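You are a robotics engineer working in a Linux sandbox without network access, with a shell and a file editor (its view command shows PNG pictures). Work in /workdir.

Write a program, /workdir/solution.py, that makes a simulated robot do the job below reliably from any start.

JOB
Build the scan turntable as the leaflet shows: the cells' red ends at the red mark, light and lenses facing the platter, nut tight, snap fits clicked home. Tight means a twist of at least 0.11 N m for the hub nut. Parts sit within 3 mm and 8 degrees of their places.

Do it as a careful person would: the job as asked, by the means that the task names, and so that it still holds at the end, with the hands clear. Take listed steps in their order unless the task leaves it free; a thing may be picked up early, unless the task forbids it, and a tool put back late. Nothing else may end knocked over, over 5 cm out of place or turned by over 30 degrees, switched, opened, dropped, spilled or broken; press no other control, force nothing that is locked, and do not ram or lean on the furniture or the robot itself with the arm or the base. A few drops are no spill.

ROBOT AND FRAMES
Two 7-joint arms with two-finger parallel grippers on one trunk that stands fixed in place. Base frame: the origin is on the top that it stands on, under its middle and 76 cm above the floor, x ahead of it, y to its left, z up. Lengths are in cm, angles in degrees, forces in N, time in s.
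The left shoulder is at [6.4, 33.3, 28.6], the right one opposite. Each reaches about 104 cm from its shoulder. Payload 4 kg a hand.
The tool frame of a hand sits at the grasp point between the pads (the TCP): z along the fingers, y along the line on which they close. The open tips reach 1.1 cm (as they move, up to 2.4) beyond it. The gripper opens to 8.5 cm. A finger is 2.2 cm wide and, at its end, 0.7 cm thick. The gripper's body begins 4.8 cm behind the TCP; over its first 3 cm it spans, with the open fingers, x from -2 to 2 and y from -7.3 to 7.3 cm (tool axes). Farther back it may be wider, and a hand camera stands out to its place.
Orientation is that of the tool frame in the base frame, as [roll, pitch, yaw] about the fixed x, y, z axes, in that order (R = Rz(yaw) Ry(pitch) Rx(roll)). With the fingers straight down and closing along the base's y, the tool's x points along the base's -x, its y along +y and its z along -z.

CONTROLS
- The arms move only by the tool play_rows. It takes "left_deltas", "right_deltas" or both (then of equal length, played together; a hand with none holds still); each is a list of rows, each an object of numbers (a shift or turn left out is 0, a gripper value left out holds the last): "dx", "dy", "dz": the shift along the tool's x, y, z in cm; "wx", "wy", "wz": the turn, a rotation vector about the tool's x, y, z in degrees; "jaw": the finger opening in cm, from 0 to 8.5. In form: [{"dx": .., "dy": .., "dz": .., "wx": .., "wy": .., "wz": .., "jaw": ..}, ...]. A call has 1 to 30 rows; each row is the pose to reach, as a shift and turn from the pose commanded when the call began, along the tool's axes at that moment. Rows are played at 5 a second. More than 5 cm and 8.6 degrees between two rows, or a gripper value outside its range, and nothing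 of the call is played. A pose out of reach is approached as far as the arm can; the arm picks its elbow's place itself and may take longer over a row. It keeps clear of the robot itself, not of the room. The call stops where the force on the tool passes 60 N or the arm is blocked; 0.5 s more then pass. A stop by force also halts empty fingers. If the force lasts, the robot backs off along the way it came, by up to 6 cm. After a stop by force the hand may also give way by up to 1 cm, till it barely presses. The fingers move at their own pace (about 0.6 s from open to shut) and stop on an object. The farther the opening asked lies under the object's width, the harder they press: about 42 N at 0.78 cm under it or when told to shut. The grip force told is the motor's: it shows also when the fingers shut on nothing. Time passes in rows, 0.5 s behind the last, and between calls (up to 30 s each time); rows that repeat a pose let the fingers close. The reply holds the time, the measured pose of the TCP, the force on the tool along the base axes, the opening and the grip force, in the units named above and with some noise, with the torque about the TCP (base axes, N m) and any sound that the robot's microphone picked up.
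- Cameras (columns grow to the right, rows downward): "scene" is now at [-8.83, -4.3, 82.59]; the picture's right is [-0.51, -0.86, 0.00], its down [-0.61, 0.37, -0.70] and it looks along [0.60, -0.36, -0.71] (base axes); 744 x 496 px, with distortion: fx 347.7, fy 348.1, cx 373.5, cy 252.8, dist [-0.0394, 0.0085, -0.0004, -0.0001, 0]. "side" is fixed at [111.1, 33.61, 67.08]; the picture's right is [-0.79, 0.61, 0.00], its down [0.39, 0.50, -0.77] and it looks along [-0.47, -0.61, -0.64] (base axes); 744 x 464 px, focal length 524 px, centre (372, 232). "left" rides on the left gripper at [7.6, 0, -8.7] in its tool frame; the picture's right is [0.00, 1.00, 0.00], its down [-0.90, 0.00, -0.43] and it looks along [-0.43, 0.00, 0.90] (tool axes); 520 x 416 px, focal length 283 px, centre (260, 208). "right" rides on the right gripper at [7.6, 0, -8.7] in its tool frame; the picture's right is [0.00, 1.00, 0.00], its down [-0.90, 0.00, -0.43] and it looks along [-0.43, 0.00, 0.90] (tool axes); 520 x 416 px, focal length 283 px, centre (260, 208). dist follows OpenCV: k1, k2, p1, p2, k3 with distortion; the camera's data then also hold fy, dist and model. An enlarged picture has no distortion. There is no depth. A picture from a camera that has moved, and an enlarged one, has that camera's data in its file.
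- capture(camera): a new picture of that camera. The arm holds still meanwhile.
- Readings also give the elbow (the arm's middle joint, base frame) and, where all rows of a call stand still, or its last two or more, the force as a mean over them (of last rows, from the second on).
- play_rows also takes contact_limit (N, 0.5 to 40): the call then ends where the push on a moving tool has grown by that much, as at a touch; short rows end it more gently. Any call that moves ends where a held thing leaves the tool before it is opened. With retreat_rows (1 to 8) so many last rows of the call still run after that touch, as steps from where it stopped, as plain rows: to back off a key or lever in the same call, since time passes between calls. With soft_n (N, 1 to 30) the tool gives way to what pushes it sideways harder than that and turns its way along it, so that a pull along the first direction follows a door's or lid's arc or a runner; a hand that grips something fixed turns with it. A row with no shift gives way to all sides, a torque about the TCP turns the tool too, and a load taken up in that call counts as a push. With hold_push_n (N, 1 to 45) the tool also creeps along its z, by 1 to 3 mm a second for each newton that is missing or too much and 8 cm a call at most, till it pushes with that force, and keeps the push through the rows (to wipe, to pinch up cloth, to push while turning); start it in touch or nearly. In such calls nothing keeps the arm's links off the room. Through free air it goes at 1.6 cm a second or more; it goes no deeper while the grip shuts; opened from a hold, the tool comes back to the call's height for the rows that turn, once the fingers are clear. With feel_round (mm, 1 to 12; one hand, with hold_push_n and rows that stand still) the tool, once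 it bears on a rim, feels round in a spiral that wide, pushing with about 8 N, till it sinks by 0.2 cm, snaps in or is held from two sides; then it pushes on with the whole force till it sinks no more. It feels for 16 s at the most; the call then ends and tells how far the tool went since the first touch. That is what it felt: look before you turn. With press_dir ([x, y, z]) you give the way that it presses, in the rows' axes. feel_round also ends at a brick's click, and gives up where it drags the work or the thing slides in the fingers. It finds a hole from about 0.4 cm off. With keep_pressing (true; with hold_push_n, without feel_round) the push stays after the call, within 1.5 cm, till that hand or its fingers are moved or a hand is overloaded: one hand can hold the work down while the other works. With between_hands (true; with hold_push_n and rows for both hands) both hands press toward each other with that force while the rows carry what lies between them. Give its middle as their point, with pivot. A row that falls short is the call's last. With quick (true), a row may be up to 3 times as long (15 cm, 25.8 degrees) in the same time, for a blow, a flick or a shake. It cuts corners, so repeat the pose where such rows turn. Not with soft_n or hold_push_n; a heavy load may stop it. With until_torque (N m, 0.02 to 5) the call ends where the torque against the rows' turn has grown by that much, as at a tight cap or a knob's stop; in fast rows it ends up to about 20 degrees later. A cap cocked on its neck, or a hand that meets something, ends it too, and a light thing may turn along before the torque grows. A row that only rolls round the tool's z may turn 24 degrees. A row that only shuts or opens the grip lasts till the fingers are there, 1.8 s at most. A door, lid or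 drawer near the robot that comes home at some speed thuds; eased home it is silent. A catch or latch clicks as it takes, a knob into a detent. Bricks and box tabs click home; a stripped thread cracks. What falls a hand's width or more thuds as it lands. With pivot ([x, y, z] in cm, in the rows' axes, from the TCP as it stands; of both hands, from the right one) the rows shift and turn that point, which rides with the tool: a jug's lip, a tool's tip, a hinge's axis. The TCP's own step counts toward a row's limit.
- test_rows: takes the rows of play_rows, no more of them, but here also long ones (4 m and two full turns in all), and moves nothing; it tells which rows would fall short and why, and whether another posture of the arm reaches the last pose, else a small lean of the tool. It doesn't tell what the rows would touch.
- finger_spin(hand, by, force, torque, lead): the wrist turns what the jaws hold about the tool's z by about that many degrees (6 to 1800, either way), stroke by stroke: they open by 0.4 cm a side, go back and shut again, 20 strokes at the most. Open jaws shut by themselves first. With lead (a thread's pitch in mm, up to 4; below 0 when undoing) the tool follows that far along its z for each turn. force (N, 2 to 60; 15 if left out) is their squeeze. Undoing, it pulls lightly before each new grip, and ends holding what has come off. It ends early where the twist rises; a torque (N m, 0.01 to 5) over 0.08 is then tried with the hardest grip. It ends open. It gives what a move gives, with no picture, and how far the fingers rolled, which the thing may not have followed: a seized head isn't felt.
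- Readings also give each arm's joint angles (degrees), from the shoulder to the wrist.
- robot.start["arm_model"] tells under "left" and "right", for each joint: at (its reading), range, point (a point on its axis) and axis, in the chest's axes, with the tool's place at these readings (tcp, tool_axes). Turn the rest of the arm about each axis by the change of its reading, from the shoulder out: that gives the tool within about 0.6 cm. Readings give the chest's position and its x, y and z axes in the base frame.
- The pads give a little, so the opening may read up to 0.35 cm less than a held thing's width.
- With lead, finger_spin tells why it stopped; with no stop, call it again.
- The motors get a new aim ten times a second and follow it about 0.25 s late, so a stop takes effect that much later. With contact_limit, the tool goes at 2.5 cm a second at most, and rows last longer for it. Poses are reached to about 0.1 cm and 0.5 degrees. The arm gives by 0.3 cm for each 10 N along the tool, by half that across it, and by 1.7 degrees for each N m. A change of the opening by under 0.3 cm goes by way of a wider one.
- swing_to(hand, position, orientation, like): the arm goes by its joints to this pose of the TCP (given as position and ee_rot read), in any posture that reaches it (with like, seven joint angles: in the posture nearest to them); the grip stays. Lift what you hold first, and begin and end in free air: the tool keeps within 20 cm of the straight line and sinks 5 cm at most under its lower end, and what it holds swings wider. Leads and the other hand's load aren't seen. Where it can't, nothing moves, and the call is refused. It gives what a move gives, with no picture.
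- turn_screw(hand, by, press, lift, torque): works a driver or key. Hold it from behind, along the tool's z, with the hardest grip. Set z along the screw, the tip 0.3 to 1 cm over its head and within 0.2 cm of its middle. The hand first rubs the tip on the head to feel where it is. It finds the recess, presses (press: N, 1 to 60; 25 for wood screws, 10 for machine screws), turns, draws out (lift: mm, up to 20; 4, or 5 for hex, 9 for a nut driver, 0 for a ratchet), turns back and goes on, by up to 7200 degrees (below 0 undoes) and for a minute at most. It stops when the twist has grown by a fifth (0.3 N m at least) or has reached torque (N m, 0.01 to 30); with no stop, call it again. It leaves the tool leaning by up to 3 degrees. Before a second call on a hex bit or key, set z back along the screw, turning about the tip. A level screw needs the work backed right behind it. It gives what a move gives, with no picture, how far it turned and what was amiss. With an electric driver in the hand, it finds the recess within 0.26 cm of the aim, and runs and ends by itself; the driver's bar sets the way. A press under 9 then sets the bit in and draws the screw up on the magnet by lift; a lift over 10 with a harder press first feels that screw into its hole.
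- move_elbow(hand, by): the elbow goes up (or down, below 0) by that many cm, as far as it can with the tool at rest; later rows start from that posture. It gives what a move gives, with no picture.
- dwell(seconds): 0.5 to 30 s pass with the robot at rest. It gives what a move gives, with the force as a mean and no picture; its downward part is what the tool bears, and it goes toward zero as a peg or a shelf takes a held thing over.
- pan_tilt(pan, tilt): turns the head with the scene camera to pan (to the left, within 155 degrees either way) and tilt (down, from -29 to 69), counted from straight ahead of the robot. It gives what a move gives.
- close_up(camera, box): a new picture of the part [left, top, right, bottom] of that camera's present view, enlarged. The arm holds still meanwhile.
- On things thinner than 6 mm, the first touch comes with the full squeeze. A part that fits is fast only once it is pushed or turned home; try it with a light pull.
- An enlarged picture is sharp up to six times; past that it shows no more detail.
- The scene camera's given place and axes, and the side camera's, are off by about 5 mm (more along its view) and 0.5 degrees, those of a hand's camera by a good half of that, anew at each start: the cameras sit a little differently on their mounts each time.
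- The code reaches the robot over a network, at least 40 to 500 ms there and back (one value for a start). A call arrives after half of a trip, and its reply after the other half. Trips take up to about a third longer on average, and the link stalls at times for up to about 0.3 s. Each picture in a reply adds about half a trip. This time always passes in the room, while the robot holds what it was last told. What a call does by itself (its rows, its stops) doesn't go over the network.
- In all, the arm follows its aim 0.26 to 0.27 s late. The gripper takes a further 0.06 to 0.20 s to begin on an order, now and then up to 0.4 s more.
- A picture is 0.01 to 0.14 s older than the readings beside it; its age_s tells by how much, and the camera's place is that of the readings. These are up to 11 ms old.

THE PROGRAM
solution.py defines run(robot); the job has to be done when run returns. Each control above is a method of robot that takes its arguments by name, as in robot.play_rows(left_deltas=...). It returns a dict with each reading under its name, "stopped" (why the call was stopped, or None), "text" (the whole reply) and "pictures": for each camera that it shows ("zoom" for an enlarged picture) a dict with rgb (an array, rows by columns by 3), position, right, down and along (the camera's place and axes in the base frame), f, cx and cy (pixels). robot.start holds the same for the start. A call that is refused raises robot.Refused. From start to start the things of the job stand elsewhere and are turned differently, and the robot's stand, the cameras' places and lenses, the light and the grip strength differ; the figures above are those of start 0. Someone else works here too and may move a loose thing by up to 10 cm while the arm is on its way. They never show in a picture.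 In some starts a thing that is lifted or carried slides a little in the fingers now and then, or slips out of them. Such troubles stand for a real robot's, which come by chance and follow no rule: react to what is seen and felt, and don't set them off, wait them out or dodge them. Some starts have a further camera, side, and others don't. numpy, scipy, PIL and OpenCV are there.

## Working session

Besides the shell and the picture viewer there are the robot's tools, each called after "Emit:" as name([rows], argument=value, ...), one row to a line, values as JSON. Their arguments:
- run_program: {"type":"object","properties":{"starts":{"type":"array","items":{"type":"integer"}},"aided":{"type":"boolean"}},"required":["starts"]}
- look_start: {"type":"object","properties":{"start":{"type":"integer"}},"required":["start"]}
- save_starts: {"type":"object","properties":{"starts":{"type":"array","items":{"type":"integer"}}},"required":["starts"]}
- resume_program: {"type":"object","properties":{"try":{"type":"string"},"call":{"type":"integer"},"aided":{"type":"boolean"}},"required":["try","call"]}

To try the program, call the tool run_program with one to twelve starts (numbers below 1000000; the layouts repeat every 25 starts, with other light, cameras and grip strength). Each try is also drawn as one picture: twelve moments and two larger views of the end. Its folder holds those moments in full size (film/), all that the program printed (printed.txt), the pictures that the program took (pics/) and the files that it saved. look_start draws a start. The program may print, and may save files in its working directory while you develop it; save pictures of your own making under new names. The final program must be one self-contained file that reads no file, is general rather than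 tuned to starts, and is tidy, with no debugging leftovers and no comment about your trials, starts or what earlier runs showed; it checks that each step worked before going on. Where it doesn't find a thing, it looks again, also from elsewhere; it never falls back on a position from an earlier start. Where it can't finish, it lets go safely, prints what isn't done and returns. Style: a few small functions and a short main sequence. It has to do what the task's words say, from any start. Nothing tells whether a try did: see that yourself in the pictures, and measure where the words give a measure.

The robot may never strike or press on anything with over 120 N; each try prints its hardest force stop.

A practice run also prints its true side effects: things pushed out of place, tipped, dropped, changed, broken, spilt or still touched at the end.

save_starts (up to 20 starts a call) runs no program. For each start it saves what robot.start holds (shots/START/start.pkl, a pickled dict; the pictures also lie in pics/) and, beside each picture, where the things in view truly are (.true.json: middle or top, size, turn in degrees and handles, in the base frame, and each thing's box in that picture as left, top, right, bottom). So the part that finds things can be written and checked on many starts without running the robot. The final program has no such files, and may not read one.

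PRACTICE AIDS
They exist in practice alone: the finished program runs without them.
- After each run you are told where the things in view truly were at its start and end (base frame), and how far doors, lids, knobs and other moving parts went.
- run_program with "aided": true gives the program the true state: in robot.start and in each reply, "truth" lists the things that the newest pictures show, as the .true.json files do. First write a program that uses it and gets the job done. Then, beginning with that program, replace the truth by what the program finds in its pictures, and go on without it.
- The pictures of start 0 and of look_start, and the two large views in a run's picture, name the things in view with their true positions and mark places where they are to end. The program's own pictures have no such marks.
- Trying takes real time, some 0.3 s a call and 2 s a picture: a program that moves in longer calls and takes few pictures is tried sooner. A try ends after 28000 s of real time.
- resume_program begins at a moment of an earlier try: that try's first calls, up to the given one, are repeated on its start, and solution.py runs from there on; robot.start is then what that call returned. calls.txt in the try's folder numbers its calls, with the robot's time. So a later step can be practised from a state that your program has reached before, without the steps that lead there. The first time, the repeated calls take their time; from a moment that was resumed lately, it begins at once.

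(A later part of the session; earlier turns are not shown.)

```bash
cd /workdir; cat src/e_arm.py src/f_plan.py
```

```text
# ---------------------------------------------------------------- the arm

UPPER_ARM, FOREARM, HAND = 42.1, 31.4, 31.0
NEAREST, FARTHEST = 26.5, 72.3
WIDE_OPEN = 8.5


class Arm:
    """One arm. Rows count from the pose last commanded, which is kept track of as the aim."""

    def __init__(self, robot, side):
        self.robot, self.side, self.sign = robot, side, 1 if side == 'right' else -1
        self.shoulder = np.add(robot.start['chest position'], (6, -33 * self.sign, 0))
        self.camera, self.heard = Camera(), []
        self.read(robot.start)
        self.aim = self.pose

    def read(self, reply):
        self.pose = pose(reply[self.side + '_position'])
        self.pose[:3, :3] = Rotation.from_euler('xyz', reply[self.side + '_ee_rot'], True).as_matrix()
        self.opening = reply[self.side + '_gripper_width']
        self.angles = np.array(reply[self.side + '_joint angles'])
        self.force = np.array(reply.get(self.side + '_mean force', reply[self.side + '_force']))

    def call(self, control, **arguments):
        try:
            reply = getattr(self.robot, control)(**arguments)
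        except self.robot.Refused as refusal:
            raise Setback(f'{control} was refused: {refusal}') from None
        self.heard += re.findall(r'\b(snap|pop)', ' '.join(re.findall('heard.*', reply['text'])))
        if self.side + '_position' in reply:
            self.read(reply)
        return reply

    def act(self, control, **arguments):
        """A control that moves this hand in its own way."""
        reply = self.call(control, hand=self.side, **arguments)
        self.aim = self.pose
        return reply

    # -- postures, with the elbow up

    def joints(self, T):
        """For one pose or many: the wrist's distance from the shoulder, and the joint angles."""
        x, y, height = np.moveaxis(T[..., :3, 3] - HAND * T[..., :3, 2] - self.shoulder, -1, 0)
        out, heading = np.hypot(x, y), np.arctan2(y, x)
        far = np.hypot(out, height)
        bend = np.arccos(np.clip((far ** 2 - UPPER_ARM ** 2 - FOREARM ** 2)
                                 / (2 * UPPER_ARM * FOREARM), -1, 1))
        lean = np.arctan2(out, height) - np.arctan2(FOREARM * np.sin(bend),
                                                    UPPER_ARM + FOREARM * np.cos(bend))
        forearm = Rotation.from_euler('ZY', np.stack([heading, lean + bend], -1)).as_matrix()
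        R = np.swapaxes(forearm, -1, -2) @ T[..., :3, :3]
        return far, np.degrees([self.sign * heading, lean, 0 * lean, bend,
                                -self.sign * np.arctan2(R[..., 1, 2], R[..., 0, 2]),
                                np.arccos(np.clip(R[..., 2, 2], -1, 1)),
                                -self.sign * np.arctan2(-R[..., 2, 1], R[..., 2, 0])])

    def strain(self, T):
        """How awkward these poses are for the arm; infinite for those out of its reach."""
        far, (_, lean, _, _, twist, flex, roll) = self.joints(T)
        easy = ((NEAREST < far) & (far < FARTHEST) & (lean > -25) & (10 < flex) & (flex < 112)
                & (abs(twist) < 95) & (abs(roll) < 160))
        return np.where(easy, 0.03 * abs(roll) + 0.3 * np.maximum(abs(roll) - 135, 0)
                        + 4 * np.maximum(abs(far - 49.5) - 21, 0), np.inf)

    def headroom(self, T, terrain):
        """By how much the upper arm and the forearm clear the terrain."""
        heading, lean = self.joints(T)[1][:2]
        elbow = self.shoulder + UPPER_ARM * (spin(self.sign * heading) @ pitch(lean))[:3, 2]
        axes = np.vstack([np.linspace(elbow, self.shoulder, 9)[:5],
                          np.linspace(elbow, apply(T, (0, 0, -HAND)), 8)])
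        return terrain.above(np.vstack([axes + corner for corner in rectangle(8, 8, -4.5)]))

    def posture(self, T):
        """A pose as the wrist's reach, heading and height, and the tool's lean and roll."""
        x, y, height = T[:3, 3] - HAND * T[:3, 2] - self.shoulder
        heading = np.degrees(np.arctan2(y, x))
        tool = spin(-heading) @ T
        lean = swing(-UP, tool[:3, 2])
        upright = pose(turn=-lean) @ tool
        roll = np.degrees(np.arctan2(-upright[0, 1], upright[1, 1]))
        likely = 180 + self.sign * self.joints(T)[1][6]
        return np.array([np.hypot(x, y), heading, height, *lean[:2],
                         likely + (roll - likely + 180) % 360 - 180])

    def pose_of(self, posture, lift=0):
        out, heading, height, *lean, roll = posture
        height += lift
        out = min(out, np.sqrt(max((FARTHEST + 0.4) ** 2 - height ** 2, 1)))
        return (pose(self.shoulder) @ spin(heading) @ pose((out, 0, height), (*lean, 0))
                @ spin(roll) @ DOWN @ shift(z=HAND))

    # -- moves

    def play(self, poses, jaw=None, **options):
        """Goes through these poses; returns why it stopped early, or None."""
        while poses:
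            start, poses = self.aim, straight(self.aim, poses[0], 4.9) + poses[1:]
            batch, poses = poses[:30], poses[30:]
            steps = [inv(start) @ T for T in batch]
            rows = [dict(zip(('dx', 'dy', 'dz', 'wx', 'wy', 'wz'),
                             map(float, (*step[:3, 3], *rotvec(step)))),
                         **({} if jaw is None else {'jaw': float(jaw)})) for step in steps]
            stopped = self.call('play_rows', **{self.side + '_deltas': rows}, **options)['stopped']
            if 'hold_push_n' in options:
                self.aim = shift(z=self.pose[2, 3] - start[2, 3]) @ start
            elif stopped or norm((self.pose - batch[-1])[:3, 3]) > 0.6:
                way = [between(A, B, share / 10) for A, B in zip([start] + batch, batch)
                       for share in range(11)]
                nearest = min(way, key=lambda T: norm((T - self.pose)[:3, 3]))
                self.aim = nearest if norm((nearest - self.pose)[:3, 3]) < 0.25 else self.pose
            else:
                trust = 0.6 if norm(steps[-1][:3, 3]) > 8 else 0.2
                self.aim = between(batch[-1], self.pose, trust * (norm(self.force) < 2.5))
            if stopped and 'left the tool' in stopped:
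                raise Setback('it slipped out of the fingers')
            if stopped:
                return stopped
        return None

    def line(self, T, step=2.0, **options):
        return self.play(straight(self.aim, T, step), **options)

    def settle(self, T):
        """Goes to a pose near by, and corrects if the tool is not truly there."""
        self.line(T, 1)
        for _ in range(3):
            if norm((self.pose - T)[:2, 3]) > 0.11:
                self.play([T])

    def jaws(self, opening):
        self.play([self.aim] * 2, jaw=opening)

    def push(self, force, **options):
        """Presses straight down."""
        self.play([self.aim] * 5, hold_push_n=force, press_dir=list(-self.aim[2, :3]), **options)

    def swing_to(self, T):
        turn = Rotation.from_matrix(T[:3, :3]).as_euler('xyz', True)
        self.act('swing_to', position=T[:3, 3].tolist(), orientation=turn.tolist(),
                 like=self.joints(T)[1].tolist())

    def lift(self, posture, points, terrain):
        """How far a posture has to be raised for the arm and these points of the tool to pass."""
        lift = max(0, 1.5 - terrain.above(apply(self.pose_of(posture), points)))
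        while self.headroom(self.pose_of(posture, lift), terrain) < 0 and lift < 25:
            lift += 1
        return lift

    def travel(self, goal, terrain, load=None, jaw=None):
        """Goes round the shoulder to the goal, as low as the terrain lets the hand and its load."""
        points = hand(*[round(self.opening, 1)] * 2 if load else (0, WIDE_OPEN)).cloud
        if load:
            points = np.vstack([points, apply(inv(self.pose), load.cloud[::3])])
        start, end = self.posture(self.aim), self.posture(goal)
        way = end - start
        tilt = norm(way[3:5])
        length = norm(way[[0, 2]]) + np.radians(abs(way[1]) * (end[0] + 20) + tilt * HAND)
        count = int(max(length / (2.5 if load else 3.5), (abs(way[1] + way[5]) + tilt) / 7.5)) + 1
        postures = np.linspace(start, end, count + 1)
        lifts = [self.lift(posture, points, terrain) for posture in postures]
        lifts = ndimage.maximum_filter(lifts, 3)
        lifts = np.minimum(np.maximum.accumulate(lifts), np.maximum.accumulate(lifts[::-1])[::-1])
        route = [self.pose_of(posture, lift) for posture, lift in zip(postures, lifts)]
        rise = straight(self.aim, route[0], 1.2 if load else 3) + route[:1]
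        across = [T for a, b in zip(route, route[1:]) for T in straight(a, b, 4.8)]
        if self.play(rise + across + route[-1:] + straight(route[-1], goal, 2), jaw=jaw):
            raise Setback('the arm was stopped on its way')
        if abs(self.angles[2]) > 25:
            self.act('move_elbow', by=25)
            self.line(goal)

    def picture(self, point=None, radius=0):
        """A view of what lies within the radius round a point, or of all that the camera sees."""
        whole = View(self.robot.start['pictures'][self.side], self.camera, self.pose, self.opening)
        box = np.r_[0, 0, whole.size]
        if point is not None:
            half = np.round(np.clip(radius * whole.scale(point), 36, 200) / 4) * np.array([5, 4])
            middle = np.clip(np.round(whole.project(point)), half, whole.size - half)
            box = np.r_[middle - half, middle + half]
        reply = self.call('close_up', camera=self.side, box=[int(edge) for edge in box])
        return View(reply['pictures']['zoom'], self.camera, self.pose, self.opening)
# ---------------------------------------------------------------- choosing a grip

STEEPEST = 63
CLOSING = {'x': spin(90), 'y': np.eye(4), 'z': pose(turn=(90, 0, 0))}


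class Hand:
    """The room that the hand takes while its fingers go from an opening to a width."""

    def __init__(self, width, opening):
        end, inner, outer = tip(width), width / 2 + 0.1, opening / 2
        finger = [box(2.2, (inner, outer + 0.7), (end - 1.9, end), 'black'),
                  box(2.3, (inner, outer + 1.35), (end - 3.3, end - 1.9), 'black')]
        link = Solid(rectangle(4.4, (inner, 7.6), -4.8),
                     rectangle(3, (inner, outer + 2.2), end - 3.3), 'black')
        self.fingers = Model(finger + moved(finger, spin(180)), 0.3)
        self.links = Model([link, link.moved(spin(180)), box(4.4, 8, (-5, end - 4.4), 'black')], 0.5)
        self.body = Model([box(4, 14.6, (-8, -4.8), 'black'), box((0, 10.5), 10, (-13, -6.8), 'black'),
                           cylinder(9.4, (-36, -7.5), 'black', corners=8)], 1.3)
        self.cloud = np.vstack([self.fingers.cloud[::6], self.links.cloud[::4], self.body.cloud])

    def clears(self, arm, T, terrain):
        return (terrain.above(apply(T, self.fingers.cloud), wide=False) > 0.12
                and terrain.above(apply(T, self.links.cloud), wide=False) > 0.3
                and terrain.above(apply(T, self.body.cloud)) > 1 and arm.headroom(T, terrain) > 0)

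    def spares(self, points):
        """Whether these points, in the tool's frame, all lie outside the hand."""
        return not any(model.holds(points).any() for model in (self.fingers, self.links, self.body))


hand = functools.lru_cache(None)(Hand)


@dataclass
class Grip:
    tool: np.ndarray            # in the frame of the part
    hold: Hold
    opening: float
    cost: float

    @property
    def hand(self):
        return hand(self.hold.width, self.opening)


@functools.lru_cache(None)
def grips_of(kind):
    """The ways to take a part, from all round each of its holds; the surest first."""
    grips = []
    for hold, flip, lean, aside, shallow, tight in itertools.product(
            kind.holds, (0, 180)[:1 + kind.folds % 2], range(-180, 180, 10), (0, -0.5, 0.5),
            (0, 0.5, 1), (0, 1)):
        depth = np.interp(shallow, (0, 1), hold.depth[::-1])
        tool = (pose(hold.point) @ CLOSING[hold.axis] @ spin(flip) @ pitch(lean) @ DOWN
                @ shift(aside, 0, depth - tip(hold.width)))
        grips.append(Grip(tool, hold, hold.width + (0.7 if tight else 1.3),
                          12 * shallow + 18 * shallow ** 2 + 24 * abs(aside) + 14 * tight
                          + 60 * (hold.axis == 'z')))
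    return sorted(grips, key=lambda grip: grip.cost)


def standoff(part, grip):
    """How far the hand backs off from a grip for its tips to be clear of the part."""
    points = apply(inv(grip.tool), part.kind.model.cloud)
    return tip(grip.hold.width) - points[abs(points[:, 0]) < 2, 2].min() + 1.2


def tilts(tools):
    return angle(tools[..., :3, 2], -UP)


def options(arm, poses, grips, steepest, missed=()):
    """For each grip and each pose of the part, what it costs to hold it so."""
    tools = (poses @ np.array([grip.tool for grip in grips])[:, None]).reshape(-1, 4, 4)
    costs = np.where(tilts(tools) < steepest, tilts(tools), np.inf)
    i = np.isfinite(costs)
    if i.any():
        costs[i] += (arm.strain(tools[i]) + arm.strain(shift(z=2) @ tools[i])) / 2
    for tool in missed:
        alike = abs(tools[:, :3, 1] @ tool[:3, 1]) * (tools[:, :3, 2] @ tool[:3, 2])
        costs[(alike > 0.9) & (norm((tools - tool)[:, :3, 3]) < 0.9)] = np.inf
    return costs.reshape(len(grips), -1)


@dataclass
class Plan:
    grip: Grip
    start: np.ndarray
    goal: np.ndarray


def easiest(arm, terrain, grip, poses, costs):
    """The number of the cheapest pose in which the hand has room."""
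    return next((k for k in np.argsort(costs) if costs[k] < np.inf
                 and grip.hand.clears(arm, poses[k] @ grip.tool, terrain)), None)


def plan_move(arm, terrain, part, starts, goals, steepest=STEEPEST):
    """The easiest grip that takes a part from one of the starts to one of the goals."""
    kind, grips = part.kind, grips_of(part.kind)
    taking = options(arm, starts, grips, STEEPEST, part.missed)
    leaving = 1.5 * options(arm, goals, grips, steepest)
    levers = [norm((starts[0, :3, :3] @ (grip.hold.point - kind.model.middle))[:2]) for grip in grips]
    own = np.array([grip.cost for grip in grips]) + 4 * np.array(levers)
    least, best, plan = own + taking.min(1) + leaving.min(1), np.inf, None
    for i in np.argsort(least):
        if least[i] >= best:
            break
        grip = grips[i]
        if grip.hand.spares(apply(inv(grip.tool), kind.model.cloud[::2])):
            start = easiest(arm, terrain, grip, starts, taking[i])
            goal = None if start is None else easiest(arm, terrain, grip, goals, leaving[i])
            if goal is not None and own[i] + taking[i, start] + leaving[i, goal] < best:
                best = own[i] + taking[i, start] + leaving[i, goal]
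                plan = Plan(grip, starts[start], goals[goal])
    return plan


def resting_places(arm, terrain, part, rests):
    """Lots of poses in which a part can be laid down within easy reach, the roomiest first."""
    model = part.kind.model
    for rest, room in itertools.product(rests, (4, 2, 1)):
        lying = apply(rest, model.cloud - model.middle)
        places = terrain.free_places(norm(lying[:, :2]).max() + room)
        away = norm((places - part.middle)[:, :2])
        effort = (away + 40 * (away < 3) + 15 * (places[:, 2] < 0.1)
                  + 8 * np.maximum(abs(norm((places - arm.shoulder)[:, :2]) - 48) - 14, 0))
        if len(places):
            yield np.array([pose(place - lying[:, 2].min() * UP) @ spin(turn) @ rest @ spin(flip)
                            @ shift(*-model.middle) for place in places[np.argsort(effort)[:12:4]]
                            for turn in range(0, 360, 15)
                            for flip in (0, 180)[:min(part.kind.folds, 2)]])


def plan_respite(arm, terrain, part):
    """A move to a free place, where the part lies more as it will be needed."""
    kind = part.kind
    better = [kind.rests[0]] + [rest for rest in TUMBLED
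                                if 45 < upset(kind, rest) < upset(kind, part.pose) - 45]
    same = [placed(levelled(part).pose, (0, 0, 0))]
    for skews, rests in itertools.product(((0,), (15, -15), (30, -30)), (better, same)):
        starts = np.vstack([likenesses(kind, pose(part.middle, (0, 0, skew))
                                       @ pose(-part.middle) @ part.pose) for skew in skews])
        for goals in resting_places(arm, terrain, part, rests):
            if plan := plan_move(arm, terrain, part, starts, goals):
                return plan
    return None


def plan_lay_down(arm, terrain, part, plan):
    """A free place for the part in the fingers; failing that, the place that it came from."""
    for goals in resting_places(arm, terrain, part, part.kind.rests[:1]):
        k = easiest(arm, terrain, plan.grip, goals, options(arm, goals, [plan.grip], STEEPEST)[0])
        if k is not None:
            return goals[k]
    return plan.start


def plan_touch(arm, terrain, point, width, opening, leans=(0,)):
    """A pose that puts the finger tips on a point from above."""
    tools = np.array([pose(point) @ spin(turn) @ pitch(lean) @ DOWN @ shift(z=-tip(width))
                      for turn in range(0, 360, 15) for lean in leans])
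    costs = tilts(tools) + arm.strain(tools)
    for i in np.argsort(costs):
        if costs[i] < np.inf and hand(width, opening).clears(arm, shift(z=0.3) @ tools[i], terrain):
            return tools[i]
    raise Setback('there is no room for the hand')


@functools.lru_cache(None)
def outlooks(turn_step):
    """Camera poses all round a point, which they show in the part of the picture without fingers."""
    return np.array([spin(heading) @ pitch(tilt) @ spin(turn - heading) @ DOWN
                     for tilt in range(0, 61, 10) for heading in range(0, 360, 20 if tilt else 360)
                     for turn in range(0, 360, turn_step)])


def plan_look(arm, terrain, point, distance, tilt, earlier=(), turn_step=30, roll=None):
    """A pose of the tool from which the camera sees a point, at about that tilt from above and
    from another side than the earlier views; with about that roll of the wrist, if one is given."""
    cameras = placed(terrain.bench.frame, point) @ outlooks(turn_step) @ shift(z=-distance)
    tools = cameras @ pose(turn=(-15, 0, 0)) @ inv(arm.camera.mount)
    rolls = arm.joints(tools)[1][6]
    costs = (arm.strain(tools) + abs(tilts(cameras) - tilt) + 0.15 * tilts(tools)
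             + (0.06 * abs(rolls - arm.angles[6]) if roll is None else 0.5 * abs(rolls - roll)))
    for view in earlier:
        costs += np.maximum(50 - angle(cameras[:, :3, 2], point - view.eye), 0)
    for i in np.argsort(costs):
        sight = point + np.linspace(4, distance, 30)[:, None] * -cameras[i, :3, 2]
        if (costs[i] < np.inf and terrain.above(apply(tools[i], hand(0, WIDE_OPEN).cloud)) > 2.5
                and terrain.above(sight, wide=False) > -0.5 and arm.headroom(tools[i], terrain) > 0):
            return tools[i]
    raise Setback('there is no way to see the place')
```

```bash
cd /workdir; cat src/g_job.py
```

```text
# ---------------------------------------------------------------- the job

TALLEST_PART = 15
TILES = [(x, -11) for x in range(-45, 46, 18)] + [(x, 11) for x in range(45, -46, -18)]
MORE_TILES = [(x * (-1) ** row, y) for row, y in enumerate((-20, 0, 20)) for x in range(-54, 55, 18)]
PROBES = [(0.07 * k ** 0.5 * np.cos(2.4 * k), 0.07 * k ** 0.5 * np.sin(2.4 * k)) for k in range(24)]
NUT_TORQUE = 0.16


class Job:
    """The state of the work: the base, the parts found on the bench, and those fitted."""

    def __init__(self, robot):
        self.arms = [Arm(robot, side) for side in ('left', 'right')]
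        self.arm = self.base = self.bench = None
        self.loose = []
        self.fitted = []        # these have their poses in the frame of the base
        self.held = None        # the pose, in the tool's frame, of the part in the fingers

    def others(self, part=None):
        return [thing for thing in (self.base, *self.loose) if thing is not part]

    def terrain(self, without=None):
        return self.bench.terrain(self.others(without))

    # -- looking

    def look(self, terrain, point, radius, *outlook, **wishes):
        self.arm.travel(plan_look(self.arm, terrain, point, *outlook, **wishes), terrain)
        return self.arm.picture(point, radius)

    def overview(self, terrain, points, tilt=0):
        """Views from high up of those of the points that the camera can be brought over."""
        views = []
        for point in points:
            with contextlib.suppress(Setback):
                views.append(self.look(terrain, point, 16, 40, tilt, turn_step=90))
        return views

    def tiles(self, places):
        return apply(self.bench.frame, [(x, y, 1) for x, y in places])

    def find_base(self):
        """Looks out with both hands; the arm that is nearer to the base will do the work."""
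        views = []
        for heading in (0, 30, -30):
            for arm in sorted(self.arms, key=lambda arm: -abs(arm.pose[1, 3])):
                arm.line(shift(z=max(0, 38 - arm.pose[2, 3])) @ arm.aim, 4, jaw=WIDE_OPEN)
                arm.swing_to(arm.pose_of((38, heading, 44, 0, -12, 180)))
                views.append(arm.picture())
            if base := spot_base(views[-2:], BASE):
                break
        else:
            raise Setback('the base was not found')
        self.base = base
        self.arm, idle = sorted(self.arms, key=lambda arm: norm(arm.shoulder - self.base.middle))
        idle.line(idle.pose_of((26, 0, 44, 0, 0, 180)), 4)
        return [view for view in views if view.camera is self.arm.camera]

    def map_bench(self, views):
        self.arm.camera.cast = colour_cast(views, self.base)
        self.bench = Bench(self.base, views,
                           [Thing(PILLAR, pose(arm.shoulder * [1, 1, 0])) for arm in self.arms])

    def survey(self):
        """Finds the base, sets the camera right on it, and finds the parts round it."""
        lookouts = self.find_base()
        self.map_bench(lookouts)
        terrain = self.bench.terrain([], TALLEST_PART)
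        tiles = self.overview(terrain, self.tiles(TILES))
        self.calibrate(terrain, tiles)
        self.map_bench(lookouts + tiles)
        self.loose = identify(tiles, self.bench, [step[0] for step in STEPS], [self.base])
        self.bench.clutter[:] = False
        self.bench.note(lookouts + tiles, self.others())

    def calibrate(self, terrain, tiles):
        """Fits the base's pose and the camera's mount to views of the base from all sides."""
        views = []
        for x, roll in zip((6, -13, -4, 6, -13, -4), range(-135, 136, 54)):
            point = apply(self.base.pose, (x, 0, 1))
            with contextlib.suppress(Setback):
                views.append(self.look(terrain, point, 10, 31, 30, views, roll=roll))
        views += list(itertools.compress(tiles, shares(tiles, self.base, []) > 0.25))
        for _ in range(2):
            self.base = fit(views, self.base, (0.8, 0.6) + CLOSE_FIT, [], FLAT, camera=self.arm.camera)
        if self.base.score < 0.45:
            raise Setback('the base does not look as it should')

    def follow_base(self, views):
        """Corrects the pose of the base, which may have been shifted."""
        views = list(itertools.compress(views, shares(views, self.base, self.loose) > 0.2))
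        seen = fit(views, self.base, CLOSE_FIT, self.loose, FLAT) if views else self.base
        if seen.score < 0.42:
            terrain = self.bench.terrain(self.others(), 2 * TALLEST_PART)
            views = self.overview(terrain, apply(self.base.pose, [(-8, 0, 1), (2, 0, 1)]))
            seen = fit(views, spot_base(views, self.base.kind) or seen, CLOSE_FIT, self.loose, FLAT)
        if seen.score > 0.42:
            self.base = seen

    def inspect(self, part):
        """Sees a part closely from two sides, and corrects its pose if it is there."""
        kind, views, wide, terrain = part.kind, [], [], self.terrain()
        for _ in range(2):
            views.append(self.look(terrain, part.middle, kind.model.radius + 3,
                                   17 + 1.5 * kind.model.radius, 28, views))
            wide.append(self.arm.picture())
        if norm(part.middle - self.base.middle) < 17:
            self.follow_base(wide)
        top = max(self.terrain(part).height(part.middle), 1)
        best = recognise(views, self.bench, part, self.others(part), top)
        if best.score < 0.4:
            return None
        part.pose, part.score = best.pose, best.score
        self.bench.note(wide, self.others())
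        return views

    def doubt_neighbours(self, part):
        """Looks again at the parts beside one, and forgets those that are not there."""
        for other in self.others(part)[1:]:
            if norm(other.middle - part.middle) < 10 and not self.inspect(other):
                self.loose.remove(other)

    def locate(self, part):
        """Close views of a part: where it was last seen, or else wherever it is to be found."""
        views = part.score and self.inspect(part)
        near = [part.middle * [1, 1, 0] + UP] * bool(part.score)
        for points, tilt in ((near, 0), (near, 30), (self.tiles(TILES), 0), (self.tiles(MORE_TILES), 20)):
            if not views:
                wide = self.overview(self.bench.terrain(self.others(part), TALLEST_PART), points, tilt)
                known = self.others(part)[1:] + [Thing(twin.kind, self.base.pose @ twin.pose)
                                                 for twin in self.fitted if twin.kind is part.kind]
                for guess in distinct(sightings(wide, self.bench, part.kind, known, True))[:3]:
                    if guess.score > 0.25 and not views:
                        part.pose = guess.pose
                        views = self.inspect(part)
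        if not views:
            part.score = 0
            raise Lost(f'the {part.kind.name} was not found')
        return views

    # -- handling

    def pick(self, part, plan, views):
        """Takes a part; returns it as the camera sees it in the fingers."""
        arm, grip = self.arm, plan.grip
        goal = plan.start @ grip.tool
        arm.travel(goal @ shift(z=-standoff(part, grip)), self.terrain(), jaw=grip.opening)
        above = arm.picture(part.middle, part.kind.model.radius + 0.8)
        seen = fit(views + [above], part, CLOSE_FIT[-4:], self.others(part), (1, 1, 0.01, 1, 1, 1))
        if agreement(above, seen, self.others(part)) < 0.45 * part.score:
            raise Setback('it is no longer where it was')
        self.grasp(part, grip, pose((seen.middle - part.middle) * [1, 1, 0]) @ goal)
        return self.in_hand(part, self.held, [0], (0.06, 0.06, 0.06, 1, 1, 1))

    def grasp(self, part, grip, goal):
        """Lowers the open fingers round a part, and shuts them."""
        arm, back = self.arm, shift(z=-standoff(part, grip))
        arm.settle(goal @ back @ shift(z=0.5))
        blocked = arm.line(goal, 0.4, contact_limit=4) and norm((arm.pose - goal)[:3, 3]) > 0.25
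        if not blocked:
            arm.jaws(0)
        if blocked or abs(arm.opening + 0.1 - grip.hold.width) > 0.45:
            self.release(part, grip)
            part.missed += (goal,)
            raise Setback('the fingers did not get hold of it')
        self.held = pose((inv(arm.pose) @ goal)[:3, 3] * [1, 0, 1]) @ inv(grip.tool)

    def in_hand(self, part, held, slides, leeway):
        """The held part in the tool's frame, as it is seen; it may have slid down by so much."""
        arm = self.arm
        part.pose, pads = arm.pose @ held, apply(arm.pose, (0, 0, 2))
        view = arm.picture(part.middle, part.kind.model.radius + 0.8)
        fits = [fit([view], Thing(part.kind, shift(z=-slide) @ part.pose), CLOSE_FIT[3:],
                    leeway=leeway, pivot=pads) for slide in slides]
        seen = max(fits, key=lambda thing: thing.score - 0.1 * norm(thing.middle - part.middle))
        return Thing(part.kind, inv(arm.pose) @ seen.pose, seen.score)

    def carry(self, part, plan, before, height):
        """Brings the held part to that height over its goal, and allows for any slide."""
        arm = self.arm
        part.pose = arm.pose @ self.held
        arm.travel(shift(z=height) @ plan.goal @ inv(self.held), self.terrain(part), load=part)
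        after = self.in_hand(part, before.pose, np.arange(0, 1, 0.15),
                             (0.003, 0.003, 0.2, 0.3, 0.3, 0.3))
        distance, turn = misfit(after, before.pose)
        if (distance > 0.12 or turn > 2) and after.score > 0.7 * before.score:
            self.held = after.pose @ inv(before.pose) @ self.held

    def insert(self, part, seat):
        """Feels the held part into its seat, trying round about if it does not go in at once."""
        arm, kind, mark = self.arm, part.kind, len(self.arm.heard)
        home = shift(z=kind.short) @ seat @ inv(self.held)
        over = rim = kind.entry - kind.short
        for tries, (x, y) in enumerate(PROBES):
            arm.settle(shift(x, y, over + 0.3) @ home)
            over = self.sink(home, gently=kind.short > 0)
            if kind.snap and not kind.short and (over < rim - 0.25 or tries > 7):
                over = self.click(kind, mark) - home[2, 3]
            part.fast = 'snap' in arm.heard[mark:]
            if part.fast or over < min(rim / 2, 0.5):
                return
        raise Setback('it does not go into its seat')

    def sink(self, home, gently):
        """Lowers the tool while the part gives way; returns how far it stays over its home."""
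        arm, before = self.arm, np.inf
        while 0.2 < (over := arm.pose[2, 3] - home[2, 3]) < before - 0.15:
            before = over
            touched = arm.line(shift(z=-over - 0.05) @ arm.aim, 0.15, contact_limit=3)
            if touched and not gently and arm.pose[2, 3] - home[2, 3] > 0.2:
                before = arm.pose[2, 3] - home[2, 3]
                arm.push(4)
        return over

    def click(self, kind, mark):
        """Pushes, and once more harder, until a snap is heard; returns the tool's height."""
        for force in (kind.snap, 1.4 * kind.snap):
            if 'snap' not in self.arm.heard[mark:]:
                self.arm.push(force)
        return self.arm.pose[2, 3]

    def lay_down(self, goal):
        self.arm.line(shift(z=-0.5) @ goal @ inv(self.held), 0.15, contact_limit=2.5)

    def release(self, part, grip):
        arm = self.arm
        if self.held is not None:
            part.pose, self.held = arm.pose @ self.held, None
        arm.jaws(grip.opening)
        arm.line(arm.aim @ shift(z=-standoff(part, grip)), 1)

    def move(self, part, seat, views):
        """Puts a part in its seat or, if no grip allows that, to a place from which one will."""
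        arm, kind, terrain = self.arm, part.kind, self.terrain(part)
        direct = plan_move(arm, terrain, part, likenesses(kind, part.pose), likenesses(kind, seat), 31)
        plan = direct or plan_respite(arm, terrain, part)
        if not plan:
            part.missed = ()
            self.doubt_neighbours(part)
            raise Setback('there is no way to take hold of it')
        part.fast, before = False, self.pick(part, plan, views)
        try:
            self.carry(part, plan, before, kind.entry + 0.8 if direct else 1)
            self.insert(part, plan.goal) if direct else self.lay_down(plan.goal)
        except Setback:
            self.recover(part, plan)
            raise
        self.release(part, plan.grip)

    def recover(self, part, plan):
        """After a mishap with a part in hand: sets it down safely, or notes where it fell."""
        arm = self.arm
        try:
            arm.play([arm.aim] * 2)
            if abs(arm.opening - plan.grip.hold.width) < 0.5:
                arm.line(shift(z=part.kind.entry + 1) @ arm.aim, 0.5)
                part.pose, terrain = arm.pose @ self.held, self.terrain(part)
                goal = plan_lay_down(arm, terrain, part, plan)
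                arm.travel(shift(z=1) @ goal @ inv(self.held), terrain, load=part)
                self.lay_down(goal)
        finally:
            part.pose, self.held = arm.pose @ self.held, None
            part.pose = shift(z=min(0, -self.terrain(part).above(part.cloud, wide=False))) @ part.pose
            self.release(part, plan.grip)

    def press(self, part):
        """Presses a part home from above with shut fingers."""
        arm, mark = self.arm, len(self.arm.heard)
        top = apply(placed(self.base.pose, part.pose[:3, 3]), part.kind.top)
        goal = plan_touch(arm, self.terrain(part), top, 0, 0, (0, 15, -15))
        arm.travel(shift(z=2) @ goal, self.terrain(), jaw=0)
        arm.settle(shift(z=0.6) @ goal)
        arm.line(shift(z=-0.6) @ goal, 0.15, contact_limit=2)
        self.click(part.kind, mark)
        arm.line(shift(z=2) @ goal, 1)
        part.fast = 'snap' in arm.heard[mark:]

    def tighten(self, nut, seat):
        """Spins the nut down its thread until it bears the torque."""
        arm, hold = self.arm, NUT.holds[0]
        point = np.r_[seat[:2, 3], nut.pose[2, 3] + hold.point[2] - hold.depth[1]]
        goal = plan_touch(arm, self.terrain(nut), point, hold.width, hold.width + 1.3)
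        arm.travel(shift(z=3) @ goal, self.terrain(), jaw=hold.width + 1.3)
        arm.settle(shift(z=1.8) @ goal)
        arm.line(goal, 0.4, contact_limit=4)
        arm.settle(goal)
        for _ in range(5):
            reply = arm.act('finger_spin', by=1080, force=20, torque=NUT_TORQUE, lead=1)
            nut.fast = 'torque asked' in (reply['stopped'] or '')
            if reply['stopped']:
                break
        arm.jaws(hold.width + 1.3)
        arm.line(shift(z=3) @ arm.aim, 1)

    def refasten(self, fitted):
        """Grips a fitted part whose snap fit has let go, and pushes it home again."""
        arm, part = self.arm, Thing(fitted.kind, self.base.pose @ fitted.pose)
        rest = assembly(self.base.pose, [thing for thing in self.fitted if thing is not fitted])
        poses = likenesses(part.kind, part.pose)
        if plan := plan_move(arm, self.bench.terrain([rest, *self.loose]), part, poses, poses):
            goal, mark = plan.start @ plan.grip.tool, len(arm.heard)
            arm.travel(goal @ shift(z=-3 - standoff(part, plan.grip)), self.terrain(),
                       jaw=plan.grip.opening)
            self.grasp(part, plan.grip, goal)
            self.click(part.kind, mark)
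            self.release(part, plan.grip)

    def build(self, kind, support, place):
        """One step of the leaflet: acts on what it sees, until the part is seated and fast."""
        bearer = next((thing for thing in self.fitted if thing.kind is support), None)
        part = max((thing for thing in self.loose if thing.kind is kind),
                   key=lambda thing: thing.score, default=Thing(kind, shift(z=-50)))
        self.loose += [part] * (part not in self.loose)
        mark, pressed = len(self.arm.heard), 0
        for _ in range(12):
            try:
                views = self.locate(part)
                seat = self.base.pose @ (bearer.pose @ place if bearer else place)
                over = height_over(part, seat)
                if over > 0.7 or pressed == 2 or over > 0.3 and not kind.snap:
                    pressed = 0
                    self.move(part, seat, views)
                elif kind is NUT and not (part.fast and over < -0.35):
                    self.tighten(part, seat)
                elif kind.snap and not (part.fast and over < 0.3):
                    pressed += 1
                    self.press(part)
                else:
                    break
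            except Lost:
                raise
            except Setback as setback:
                print(f'{kind.name}: {setback}; trying again')
        else:
            raise Setback(f'the {kind.name} could not be fitted')
        self.loose.remove(part)
        self.fitted.append(Thing(kind, inv(self.base.pose) @ part.pose))
        self.base = assembly(self.base.pose, self.fitted)
        if bearer and bearer.kind.snap and 'pop' in self.arm.heard[mark:]:
            self.refasten(bearer)

    def clear_hands(self):
        if self.arm:
            with contextlib.suppress(Setback):
                self.arm.line(shift(z=max(0, 28 - self.arm.pose[2, 3])) @ self.arm.aim, 3)


def assembly(T, fitted):
    """The base in the pose T, as one thing with the parts that are fitted to it."""
    solids = [solid for part in fitted for solid in moved(part.kind.model.solids, part.pose)]
    return Thing(replace(BASE, model=Model(BASE.model.solids + solids, 0.4)), T, 1)


def height_over(part, seat):
    """How far a part is over its seat; infinite if it is beside it or askew."""
    step = part.middle - apply(seat, part.kind.model.middle)
    there = norm(step[:2]) < 0.45 and misfit(part, seat)[1] < (15 if part.fast else 8)
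    return step[2] if there and step[2] > -0.9 else np.inf


def distinct(things):
    """Leaves out the things that stand where an earlier one does."""
    return [thing for i, thing in enumerate(things)
            if all(norm(thing.middle - other.middle) > 2 for other in things[:i])]


def run(robot):
    job = Job(robot)
    try:
        job.survey()
        for step in STEPS:
            job.build(*step)
        print('The turntable is built.')
    except Setback as setback:
        left = ', '.join(step[0].name for step in STEPS[len(job.fitted):])
        print(f'Stopped, as {setback}. Not fitted: {left}.')
    job.clear_hands()
```

```bash
cd /workdir; cat harness.py rp.py build.py lg.sh ed.py t10.py; ls runs | tail -30
```

```text
"""Development wrapper: runs prog.py and logs what it does (to log.txt in the run's folder)."""
import os; os.environ['OPENBLAS_NUM_THREADS']='1'
import sys; sys.path.insert(0,'/workdir')
import pickle,time,re,importlib.util,shutil,traceback
import numpy as np, cv2
cv2.setNumThreads(1); np.set_printoptions(precision=2,suppress=True,linewidth=220)
shutil.copy('/workdir/prog.py','prog_used.py')
import prog as P
from prog import *
NAMES={'control card':CARD,'support roller':ROLLER,'thrust bush':BUSH,'dotted platter':PLATTER,'gear motor':MOTOR,'drive wheel':WHEEL,'battery cell':CELL,'battery cover':COVER,'speed knob':KNOB,'hub nut':NUT,'prop stage':STAGE,'camera mast':MAST,'fill light':LIGHT}
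S=dict(job=None,t=0,calls=0,truth=[],pics=0,t0=time.time(),home=None); F=open('log.txt','w'); REC=open('rec.pkl','wb')
def log(*a): print(f"[{S['calls']} {S['t']:.0f}s]",*a,file=F,flush=True)
def rel(T): return inv(S['job'].base.pose)@T
def where(t):
    tr=[x for x in S['truth'] if NAMES.get(x['name']) is t.kind]
    e=min((t.middle-x['centre'] for x in tr),key=norm,default=None)
    return f"{t.kind.name} at {apply(inv(S['job'].base.pose),t.middle)} upset {upset(t.kind,t.pose):.1f} score {t.score:.2f}"+(f' err {e}' if e is not None else '')
def rec(tag,**k): pickle.dump((tag,k),REC); REC.flush()
def pack(v): return dict(png=cv2.imencode('.png',v.rgb)[1],n=v.n,focal=v.focal,centre=v.centre,tool=v.tool,opening=v.opening,truth=v.truth)
def th(t): return (t.kind.name,t.pose.copy(),t.score)
class Proxy:
    def __init__(s,r): s.r=r; s.start=r.start; s.Refused=r.Refused
    def __getattr__(s,n):
        def f(**k):
            S['calls']+=1
            try: r=getattr(s.r,n)(**k)
            except s.Refused as e: log('   REFUSED',n,e); raise
            S['t']=r.get('t',S['t'])
            if r.get('pictures'): S['truth']=r.get('truth') or []
            notes=[l for l in r['text'].split('\n') if l and not re.match(r'(t|left_\w+|right_\w+|left_joint angles|right_joint angles|(left|right)_mean force|chest \w+|head pan, tilt):|(left|right) joints allow',l)]
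            notes=[x for x in notes if not re.match('hardest press|stops so far',x) and 'changed by as much' not in x and not(n=='move_elbow' and 'out of reach' in x)]
            if n!='close_up' and notes: log('     ',n,' | '.join(x[:330 if n=='finger_spin' else 110] for x in notes))
            elif 'heard' in r['text']: log('      close_up',r['text'][:200])
            return r
        return f
def wrap(owner,name,after,before=None):
    f=getattr(owner,name)
    def g(*a,**k):
        if before: before(*a,**k)
        try: r=f(*a,**k)
        except Setback as e:
            if not getattr(e,'logged',0): log('  SETBACK in',name,e); e.logged=1
            raise
        if after: after(r,*a,**k)
        return r
    setattr(owner,name,g)
def pic(v,arm,*a,**k):
    v.n=S['calls']; v.opening=arm.opening; v.truth=S['truth']; S['last']=v; S['views']=S.get('views',[])[-40:]+[v]
wrap(Arm,'picture',pic)
def surveyed(r,j):
    C=inv(MOUNT)@j.arm.camera.mount
    log('base',j.base.pose[:3,3],rotvec(j.base.pose),f'{j.base.score:.2f}','mount',C[:3,3],rotvec(C),'cast',j.arm.camera.cast,j.arm.side,f'cpu {time.process_time():.0f}')
    log('loose',' '.join(f'{t.kind.name.split()[-1]}({p[0]:.0f},{p[1]:.0f}){t.score:.2f}' for t in j.loose for p in [apply(inv(j.base.pose),t.middle)]))
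    rec('survey',views=[pack(v) for v in S['views'] if v.camera is j.arm.camera],base=j.base.pose,mount=j.arm.camera.mount,cast=j.arm.camera.cast,side=j.arm.side,loose=[th(t) for t in j.loose])
wrap(Job,'survey',surveyed)
def insp0(j,p): S['guess']=th(p)
def insp(r,j,p):
    log('  inspect',where(p) if r else 'NOT SEEN',*([f'moved {norm(p.pose[:3,3]-S["guess"][1][:3,3]):.2f}'] if r else []))
    rec('inspect',views=[pack(v) for v in S['views'][-4::2]],wide=[pack(v) for v in S['views'][-3::2]],fitted=[th(t) for t in j.fitted],guess=S['guess'],part=th(p),ok=bool(r),others=[th(t) for t in j.others(p)],mount=j.arm.camera.mount)
wrap(Job,'inspect',insp,insp0)
def pick0(j,p,plan,views):
    g=plan.grip; log(f'  grip w {g.hold.width} open {g.opening:.1f} cost {g.cost:.0f} tilt {tilts(plan.start@g.tool):.0f}->{tilts(plan.goal@g.tool):.0f} goal',rel(plan.goal)[:3,3],'tool',g.tool[:3,3])
    rec('plan',start=plan.start,goal=plan.goal,tool=g.tool,width=g.hold.width,opening=g.opening,clutter=np.packbits(j.bench.clutter))
def picked(r,j,p,plan,views): log(f'  picked opening {j.arm.opening:.2f} q',j.arm.angles.round()); rec('above',views=[pack(S['views'][-2])],part=th(p))
wrap(Job,'pick',picked,pick0)
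def inhand(r,j,p,*a):
    E=Thing(p.kind,j.held); log('  in hand: seen-held',r.middle-E.middle,rotvec(r.pose@inv(j.held)),f'score {r.score:.2f}',where(p).partition('err')[2])
    rec('hand',views=[pack(S['last'])],part=th(p),held=j.held,seen=th(r))
wrap(Job,'in_hand',inhand)
wrap(Job,'sink',lambda r,j,home,gently:log(f'  sink over {r:.2f} aside',apply(placed(inv(j.base.pose),[0,0,0]),(j.arm.pose-home)[:3,3])[:2],'F',j.arm.force))
wrap(Job,'insert',lambda r,j,p,seat:log('  inserted',rel(j.arm.pose@j.held)[:3,3]-rel(seat)[:3,3],'fast',p.fast,'F',j.arm.force))
wrap(Job,'press',lambda r,j,p:log('  pressed fast',p.fast))
wrap(Job,'tighten',lambda r,j,p,seat:log('  tightened fast',p.fast))
wrap(Job,'refasten',lambda r,j,p:log('  refastened',j.arm.heard[-3:])); wrap(Job,'grasp',None); wrap(Job,'release',lambda r,j,p,g:None,lambda j,p,g:j.held is None and log('  release empty: opening',j.arm.opening,'z',j.arm.pose[2,3].round(2))); wrap(Job,'move',None); wrap(Job,'locate',None); wrap(Job,'recover',lambda r,j,p,g:log('  recovered',where(p)))
def built(r,j,kind,sup,seat):
    seat=next((t.pose for t in j.fitted if t.kind is sup),np.eye(4))@seat
    p=j.fitted[-1]; log('DONE',kind.name,p.middle-apply(seat,kind.model.middle),f'{misfit(p,seat)[1]:.1f}deg cpu {time.process_time():.0f} real {time.time()-S["t0"]:.0f}')
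wrap(Job,'build',built,lambda j,kind,*a:log('==',kind.name))
def fb0(j,v): S['b0']=j.base
wrap(Job,'follow_base',lambda r,j,v:log('  base moved',(inv(S['b0'].pose)@j.base.pose)[:2,3],rotvec(inv(S['b0'].pose)@j.base.pose)[2:],f'{j.base.score:.2f}' if j.base is not S['b0'] else 'UNSEEN'),fb0)
wrap(Job,'__init__',lambda r,j,robot:S.update(job=j))
import json
DEV=json.load(open('/workdir/dev.json'))
_build=Job.build
def maybe(j,kind,*a):
    if kind.name not in DEV.get('skip',[]): _build(j,kind,*a)
Job.build=maybe
def run(robot):
    try: P.run(Proxy(robot))
    except Exception: log(traceback.format_exc()); raise
    j=S['job']; log('END',len(j.fitted))
    if j.bench:
      with contextlib.suppress(Setback):
        T=j.terrain(); vs=[]
        for _ in range(2): vs.append(j.look(T,apply(j.base.pose,(-2,0,5)),17,45,45,vs))
        cv2.imwrite('end.png',np.hstack([v.rgb for v in vs])[...,::-1]); rec('end',views=[pack(v) for v in vs],fitted=[th(t) for t in j.fitted])
from h1 import *
class R0: start=pickle.load(open('/workdir/shots/2/start.pkl','rb'))
def replay(run,upto=10**9):
    """job state after the last inspect whose call number is <= upto"""
    R=recs(run); cam=camera_of(R); k=R[0][1]; j=Job(R0); j.arm=j.arms[k['side']=='right']; j.arm.camera=cam
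    j.base=Thing(BASE,k['base'],1); V=[view(run,p,cam) for p in k['views']][:-6]; j.map_bench(V); j.loose=[thing(t) for t in k['loose']]
    j.bench.clutter[:]=False; j.bench.note(V,j.others()); part=None
    for tag,k in R:
        if tag=='inspect' and k['views'][0]['n']<=upto:
            O=others_of(k); part=thing(k['part']); j.base=O[0]; j.loose=O[1:]+[part]; j.fitted=[thing(t) for t in k['fitted']]; j.k=k
            if k['ok']: j.bench.note([view(run,p,cam) for p in k['wide']],j.others())
    j.views=[view(run,p,cam) for p in j.k['views']+j.k['wide']] if part else []
    return j,part
def tmap(j,part,half=30,size=400):
    T=j.terrain(part); r,c=j.bench.cells(part.middle); H=j.bench.stamp(T.narrow*0,part)>0
    im=cv2.applyColorMap(np.uint8(np.sqrt(T.narrow/36).clip(0,1)*255),cv2.COLORMAP_TURBO)[...,::-1].copy(); im[cv2.dilate(np.uint8(H),np.ones((3,3)))>H]=255
    n=int(2*half/GRID); return cv2.resize(cv2.getRectSubPix(im,(n,n),(int(c),int(r)))[::-1],(size,size),interpolation=cv2.INTER_AREA if n>size else 0)
import glob,sys,re
src='\n\n'.join(open(f).read().rstrip('\n')+'\n' for f in sorted(glob.glob('/workdir/src/[a-z]_*.py')))
open('/workdir/prog.py','w').write(src)
if 'final' in sys.argv: open('/workdir/solution.py','w').write(src)
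else:
    h=open('/workdir/harness.py').read()
    h=h.replace("shutil.copy('/workdir/prog.py','prog_used.py')\nimport prog as P\nfrom prog import *\n","_run=run\n").replace('P.run(','_run(').replace("json.load(open('/workdir/dev.json'))",open('/workdir/dev.json').read().strip()).replace("import sys; sys.path.insert(0,'/workdir')\n",'')
    open('/workdir/solution.py','w').write("import os; os.environ['OPENBLAS_NUM_THREADS']='1'\n"+src+'\n\n'+h)
print(len(src.splitlines()),'lines')
#!/bin/bash
# usage: lg.sh run from_pattern n
awk -v p="$2" 'index($0,p){f=1} f' runs/$1/log.txt | head -${3:-30} | cut -c1-${4:-150}
def edit(p,*pairs):
    p='/workdir/'+p; s=open(p).read()
    for a,b in pairs:
        assert s.count(a)==1,(p,a,s.count(a))
        s=s.replace(a,b)
    open(p,'w').write(s)
def between(p,start,end,new):
    p='/workdir/'+p; s=open(p).read(); i=s.index(start); j=s.index(end,i) if end else len(s)
    open(p,'w').write(s[:i]+new+s[j:])
from dv import *
class R: start=pickle.load(open('/workdir/shots/2/start.pkl','rb'))
KIND={k.name:k for k,_,_ in STEPS}
ims=[];lab=[]
for s in map(int,sys.argv[1:]):
    V,B=load(s); cam=V[2].camera; V=[v for v in V if v.camera is cam]
    Bp,cam.mount,cam.cast,found=pickle.load(open(f'data/found{s}.pkl','rb')); j=Job(R); j.base=Thing(BASE,Bp); j.arm=j.arms[int(B[0,0]>0)]; j.arm.camera=cam
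    j.map_bench(V); j.loose=[Thing(KIND[n],p,sc) for n,p,sc in found]
    for t in j.loose:
        if upset(t.kind,t.pose)<9 and t.cloud[:,2].min()<j.bench.floor(t.middle)+.4 and np.ptp(j.bench.floor(t.cloud))==0:
            z=t.pose[:3,2]; t.pose=pose(t.middle)@pose(turn=swing(z,UP if t.kind.rests[0][2,2]>.5 else z*[1,1,0]))@pose(-t.middle)@t.pose
            t.pose=shift(z=j.bench.floor(t.middle)+(.1 if t.kind is ROLLER else .3*(t.kind is CELL and abs(apply(inv(Bp),t.middle)[1]+12)<.4))-t.cloud[:,2].min())@t.pose
    for t in j.loose: t.pose=shift(z=max(0,(j.bench.floor(t.cloud)-t.cloud[:,2]).max()-.1))@t.pose
    j.bench.clutter[:]=False; j.bench.note(V,j.others()); out=[]; t0=time.time()
    for kind,sup,seat in STEPS:
        seat=next((q for k,_,q in STEPS if k is sup),np.eye(4))@seat
        p=next((t for t in j.loose if t.kind is kind),None)
        if p is None: out.append('MISSING'); continue
        seat=Bp@seat; o=kind.name.split()[-1][:4]
        for k in range(3):
            T=j.terrain(p)
            try: plan_look(j.arm,j.terrain(),p.middle,17+1.5*kind.model.radius,28)
            except Setback: o+=' NOLOOK'
            d=plan_move(j.arm,T,p,likenesses(kind,p.pose),likenesses(kind,seat),31)
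            pl=d or plan_respite(j.arm,T,p)
            if not pl:
                o+=' FAIL'; r,c=j.bench.cells(p.middle); H=j.bench.stamp(T.narrow.copy()*0,p)>0
                im=cv2.applyColorMap(np.uint8(np.sqrt(T.narrow/28).clip(0,1)*255),cv2.COLORMAP_TURBO)[...,::-1].copy(); im[cv2.dilate(np.uint8(H),np.ones((3,3)))>H]=255
                ims.append(cv2.resize(cv2.getRectSubPix(im,(160,160),(int(c),int(r)))[::-1],(240,240),interpolation=0)); lab.append(f'{s} {o} {norm((p.middle-j.arm.shoulder)[:2]):.0f}')
                v=min(V[1:],key=lambda v:norm(v.project(p.middle)-[260,208])); px=v.project(j.bench.places(*np.mgrid[r-80:r+80:240j,c-80:c+80:240j])); ims.append(sample(v.rgb,px)[::-1]); lab.append(f'z{p.cloud[:,2].min():.2f} u{upset(kind,p.pose):.0f}')
                break
            g=pl.grip; o+=f"{'' if d else '*'}({tilts(pl.start@g.tool):.0f},{tilts(pl.goal@g.tool):.0f}{f',c{g.cost:.0f}' if g.cost else ''})"; p.pose=pl.goal
            if d: break
        p.pose=seat if kind is not NUT else shift(z=-.65)@seat; j.loose.remove(p); j.fitted.append(Thing(kind,inv(Bp)@p.pose)); j.base=assembly(Bp,j.fitted); out.append(o)
    print(s,f'{time.time()-t0:.0f}s',' '.join(out))
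if ims: mosaic(ims,6,f'pics/f{sys.argv[1]}.png',1,lab)
021_start21
021_start22
021_start23
021_start3
021_start4
021_start5
021_start8
022_start10
022_start3
023_start10
023_start3
024_start1
025_start10
025_start17
025_start3
025_start5
025_start6
026_start14
026_start15
026_start2
026_start22
026_start8
027_start0
027_start11
027_start12
027_start19
027_start20
027_start24
027_start7
027_start9
```

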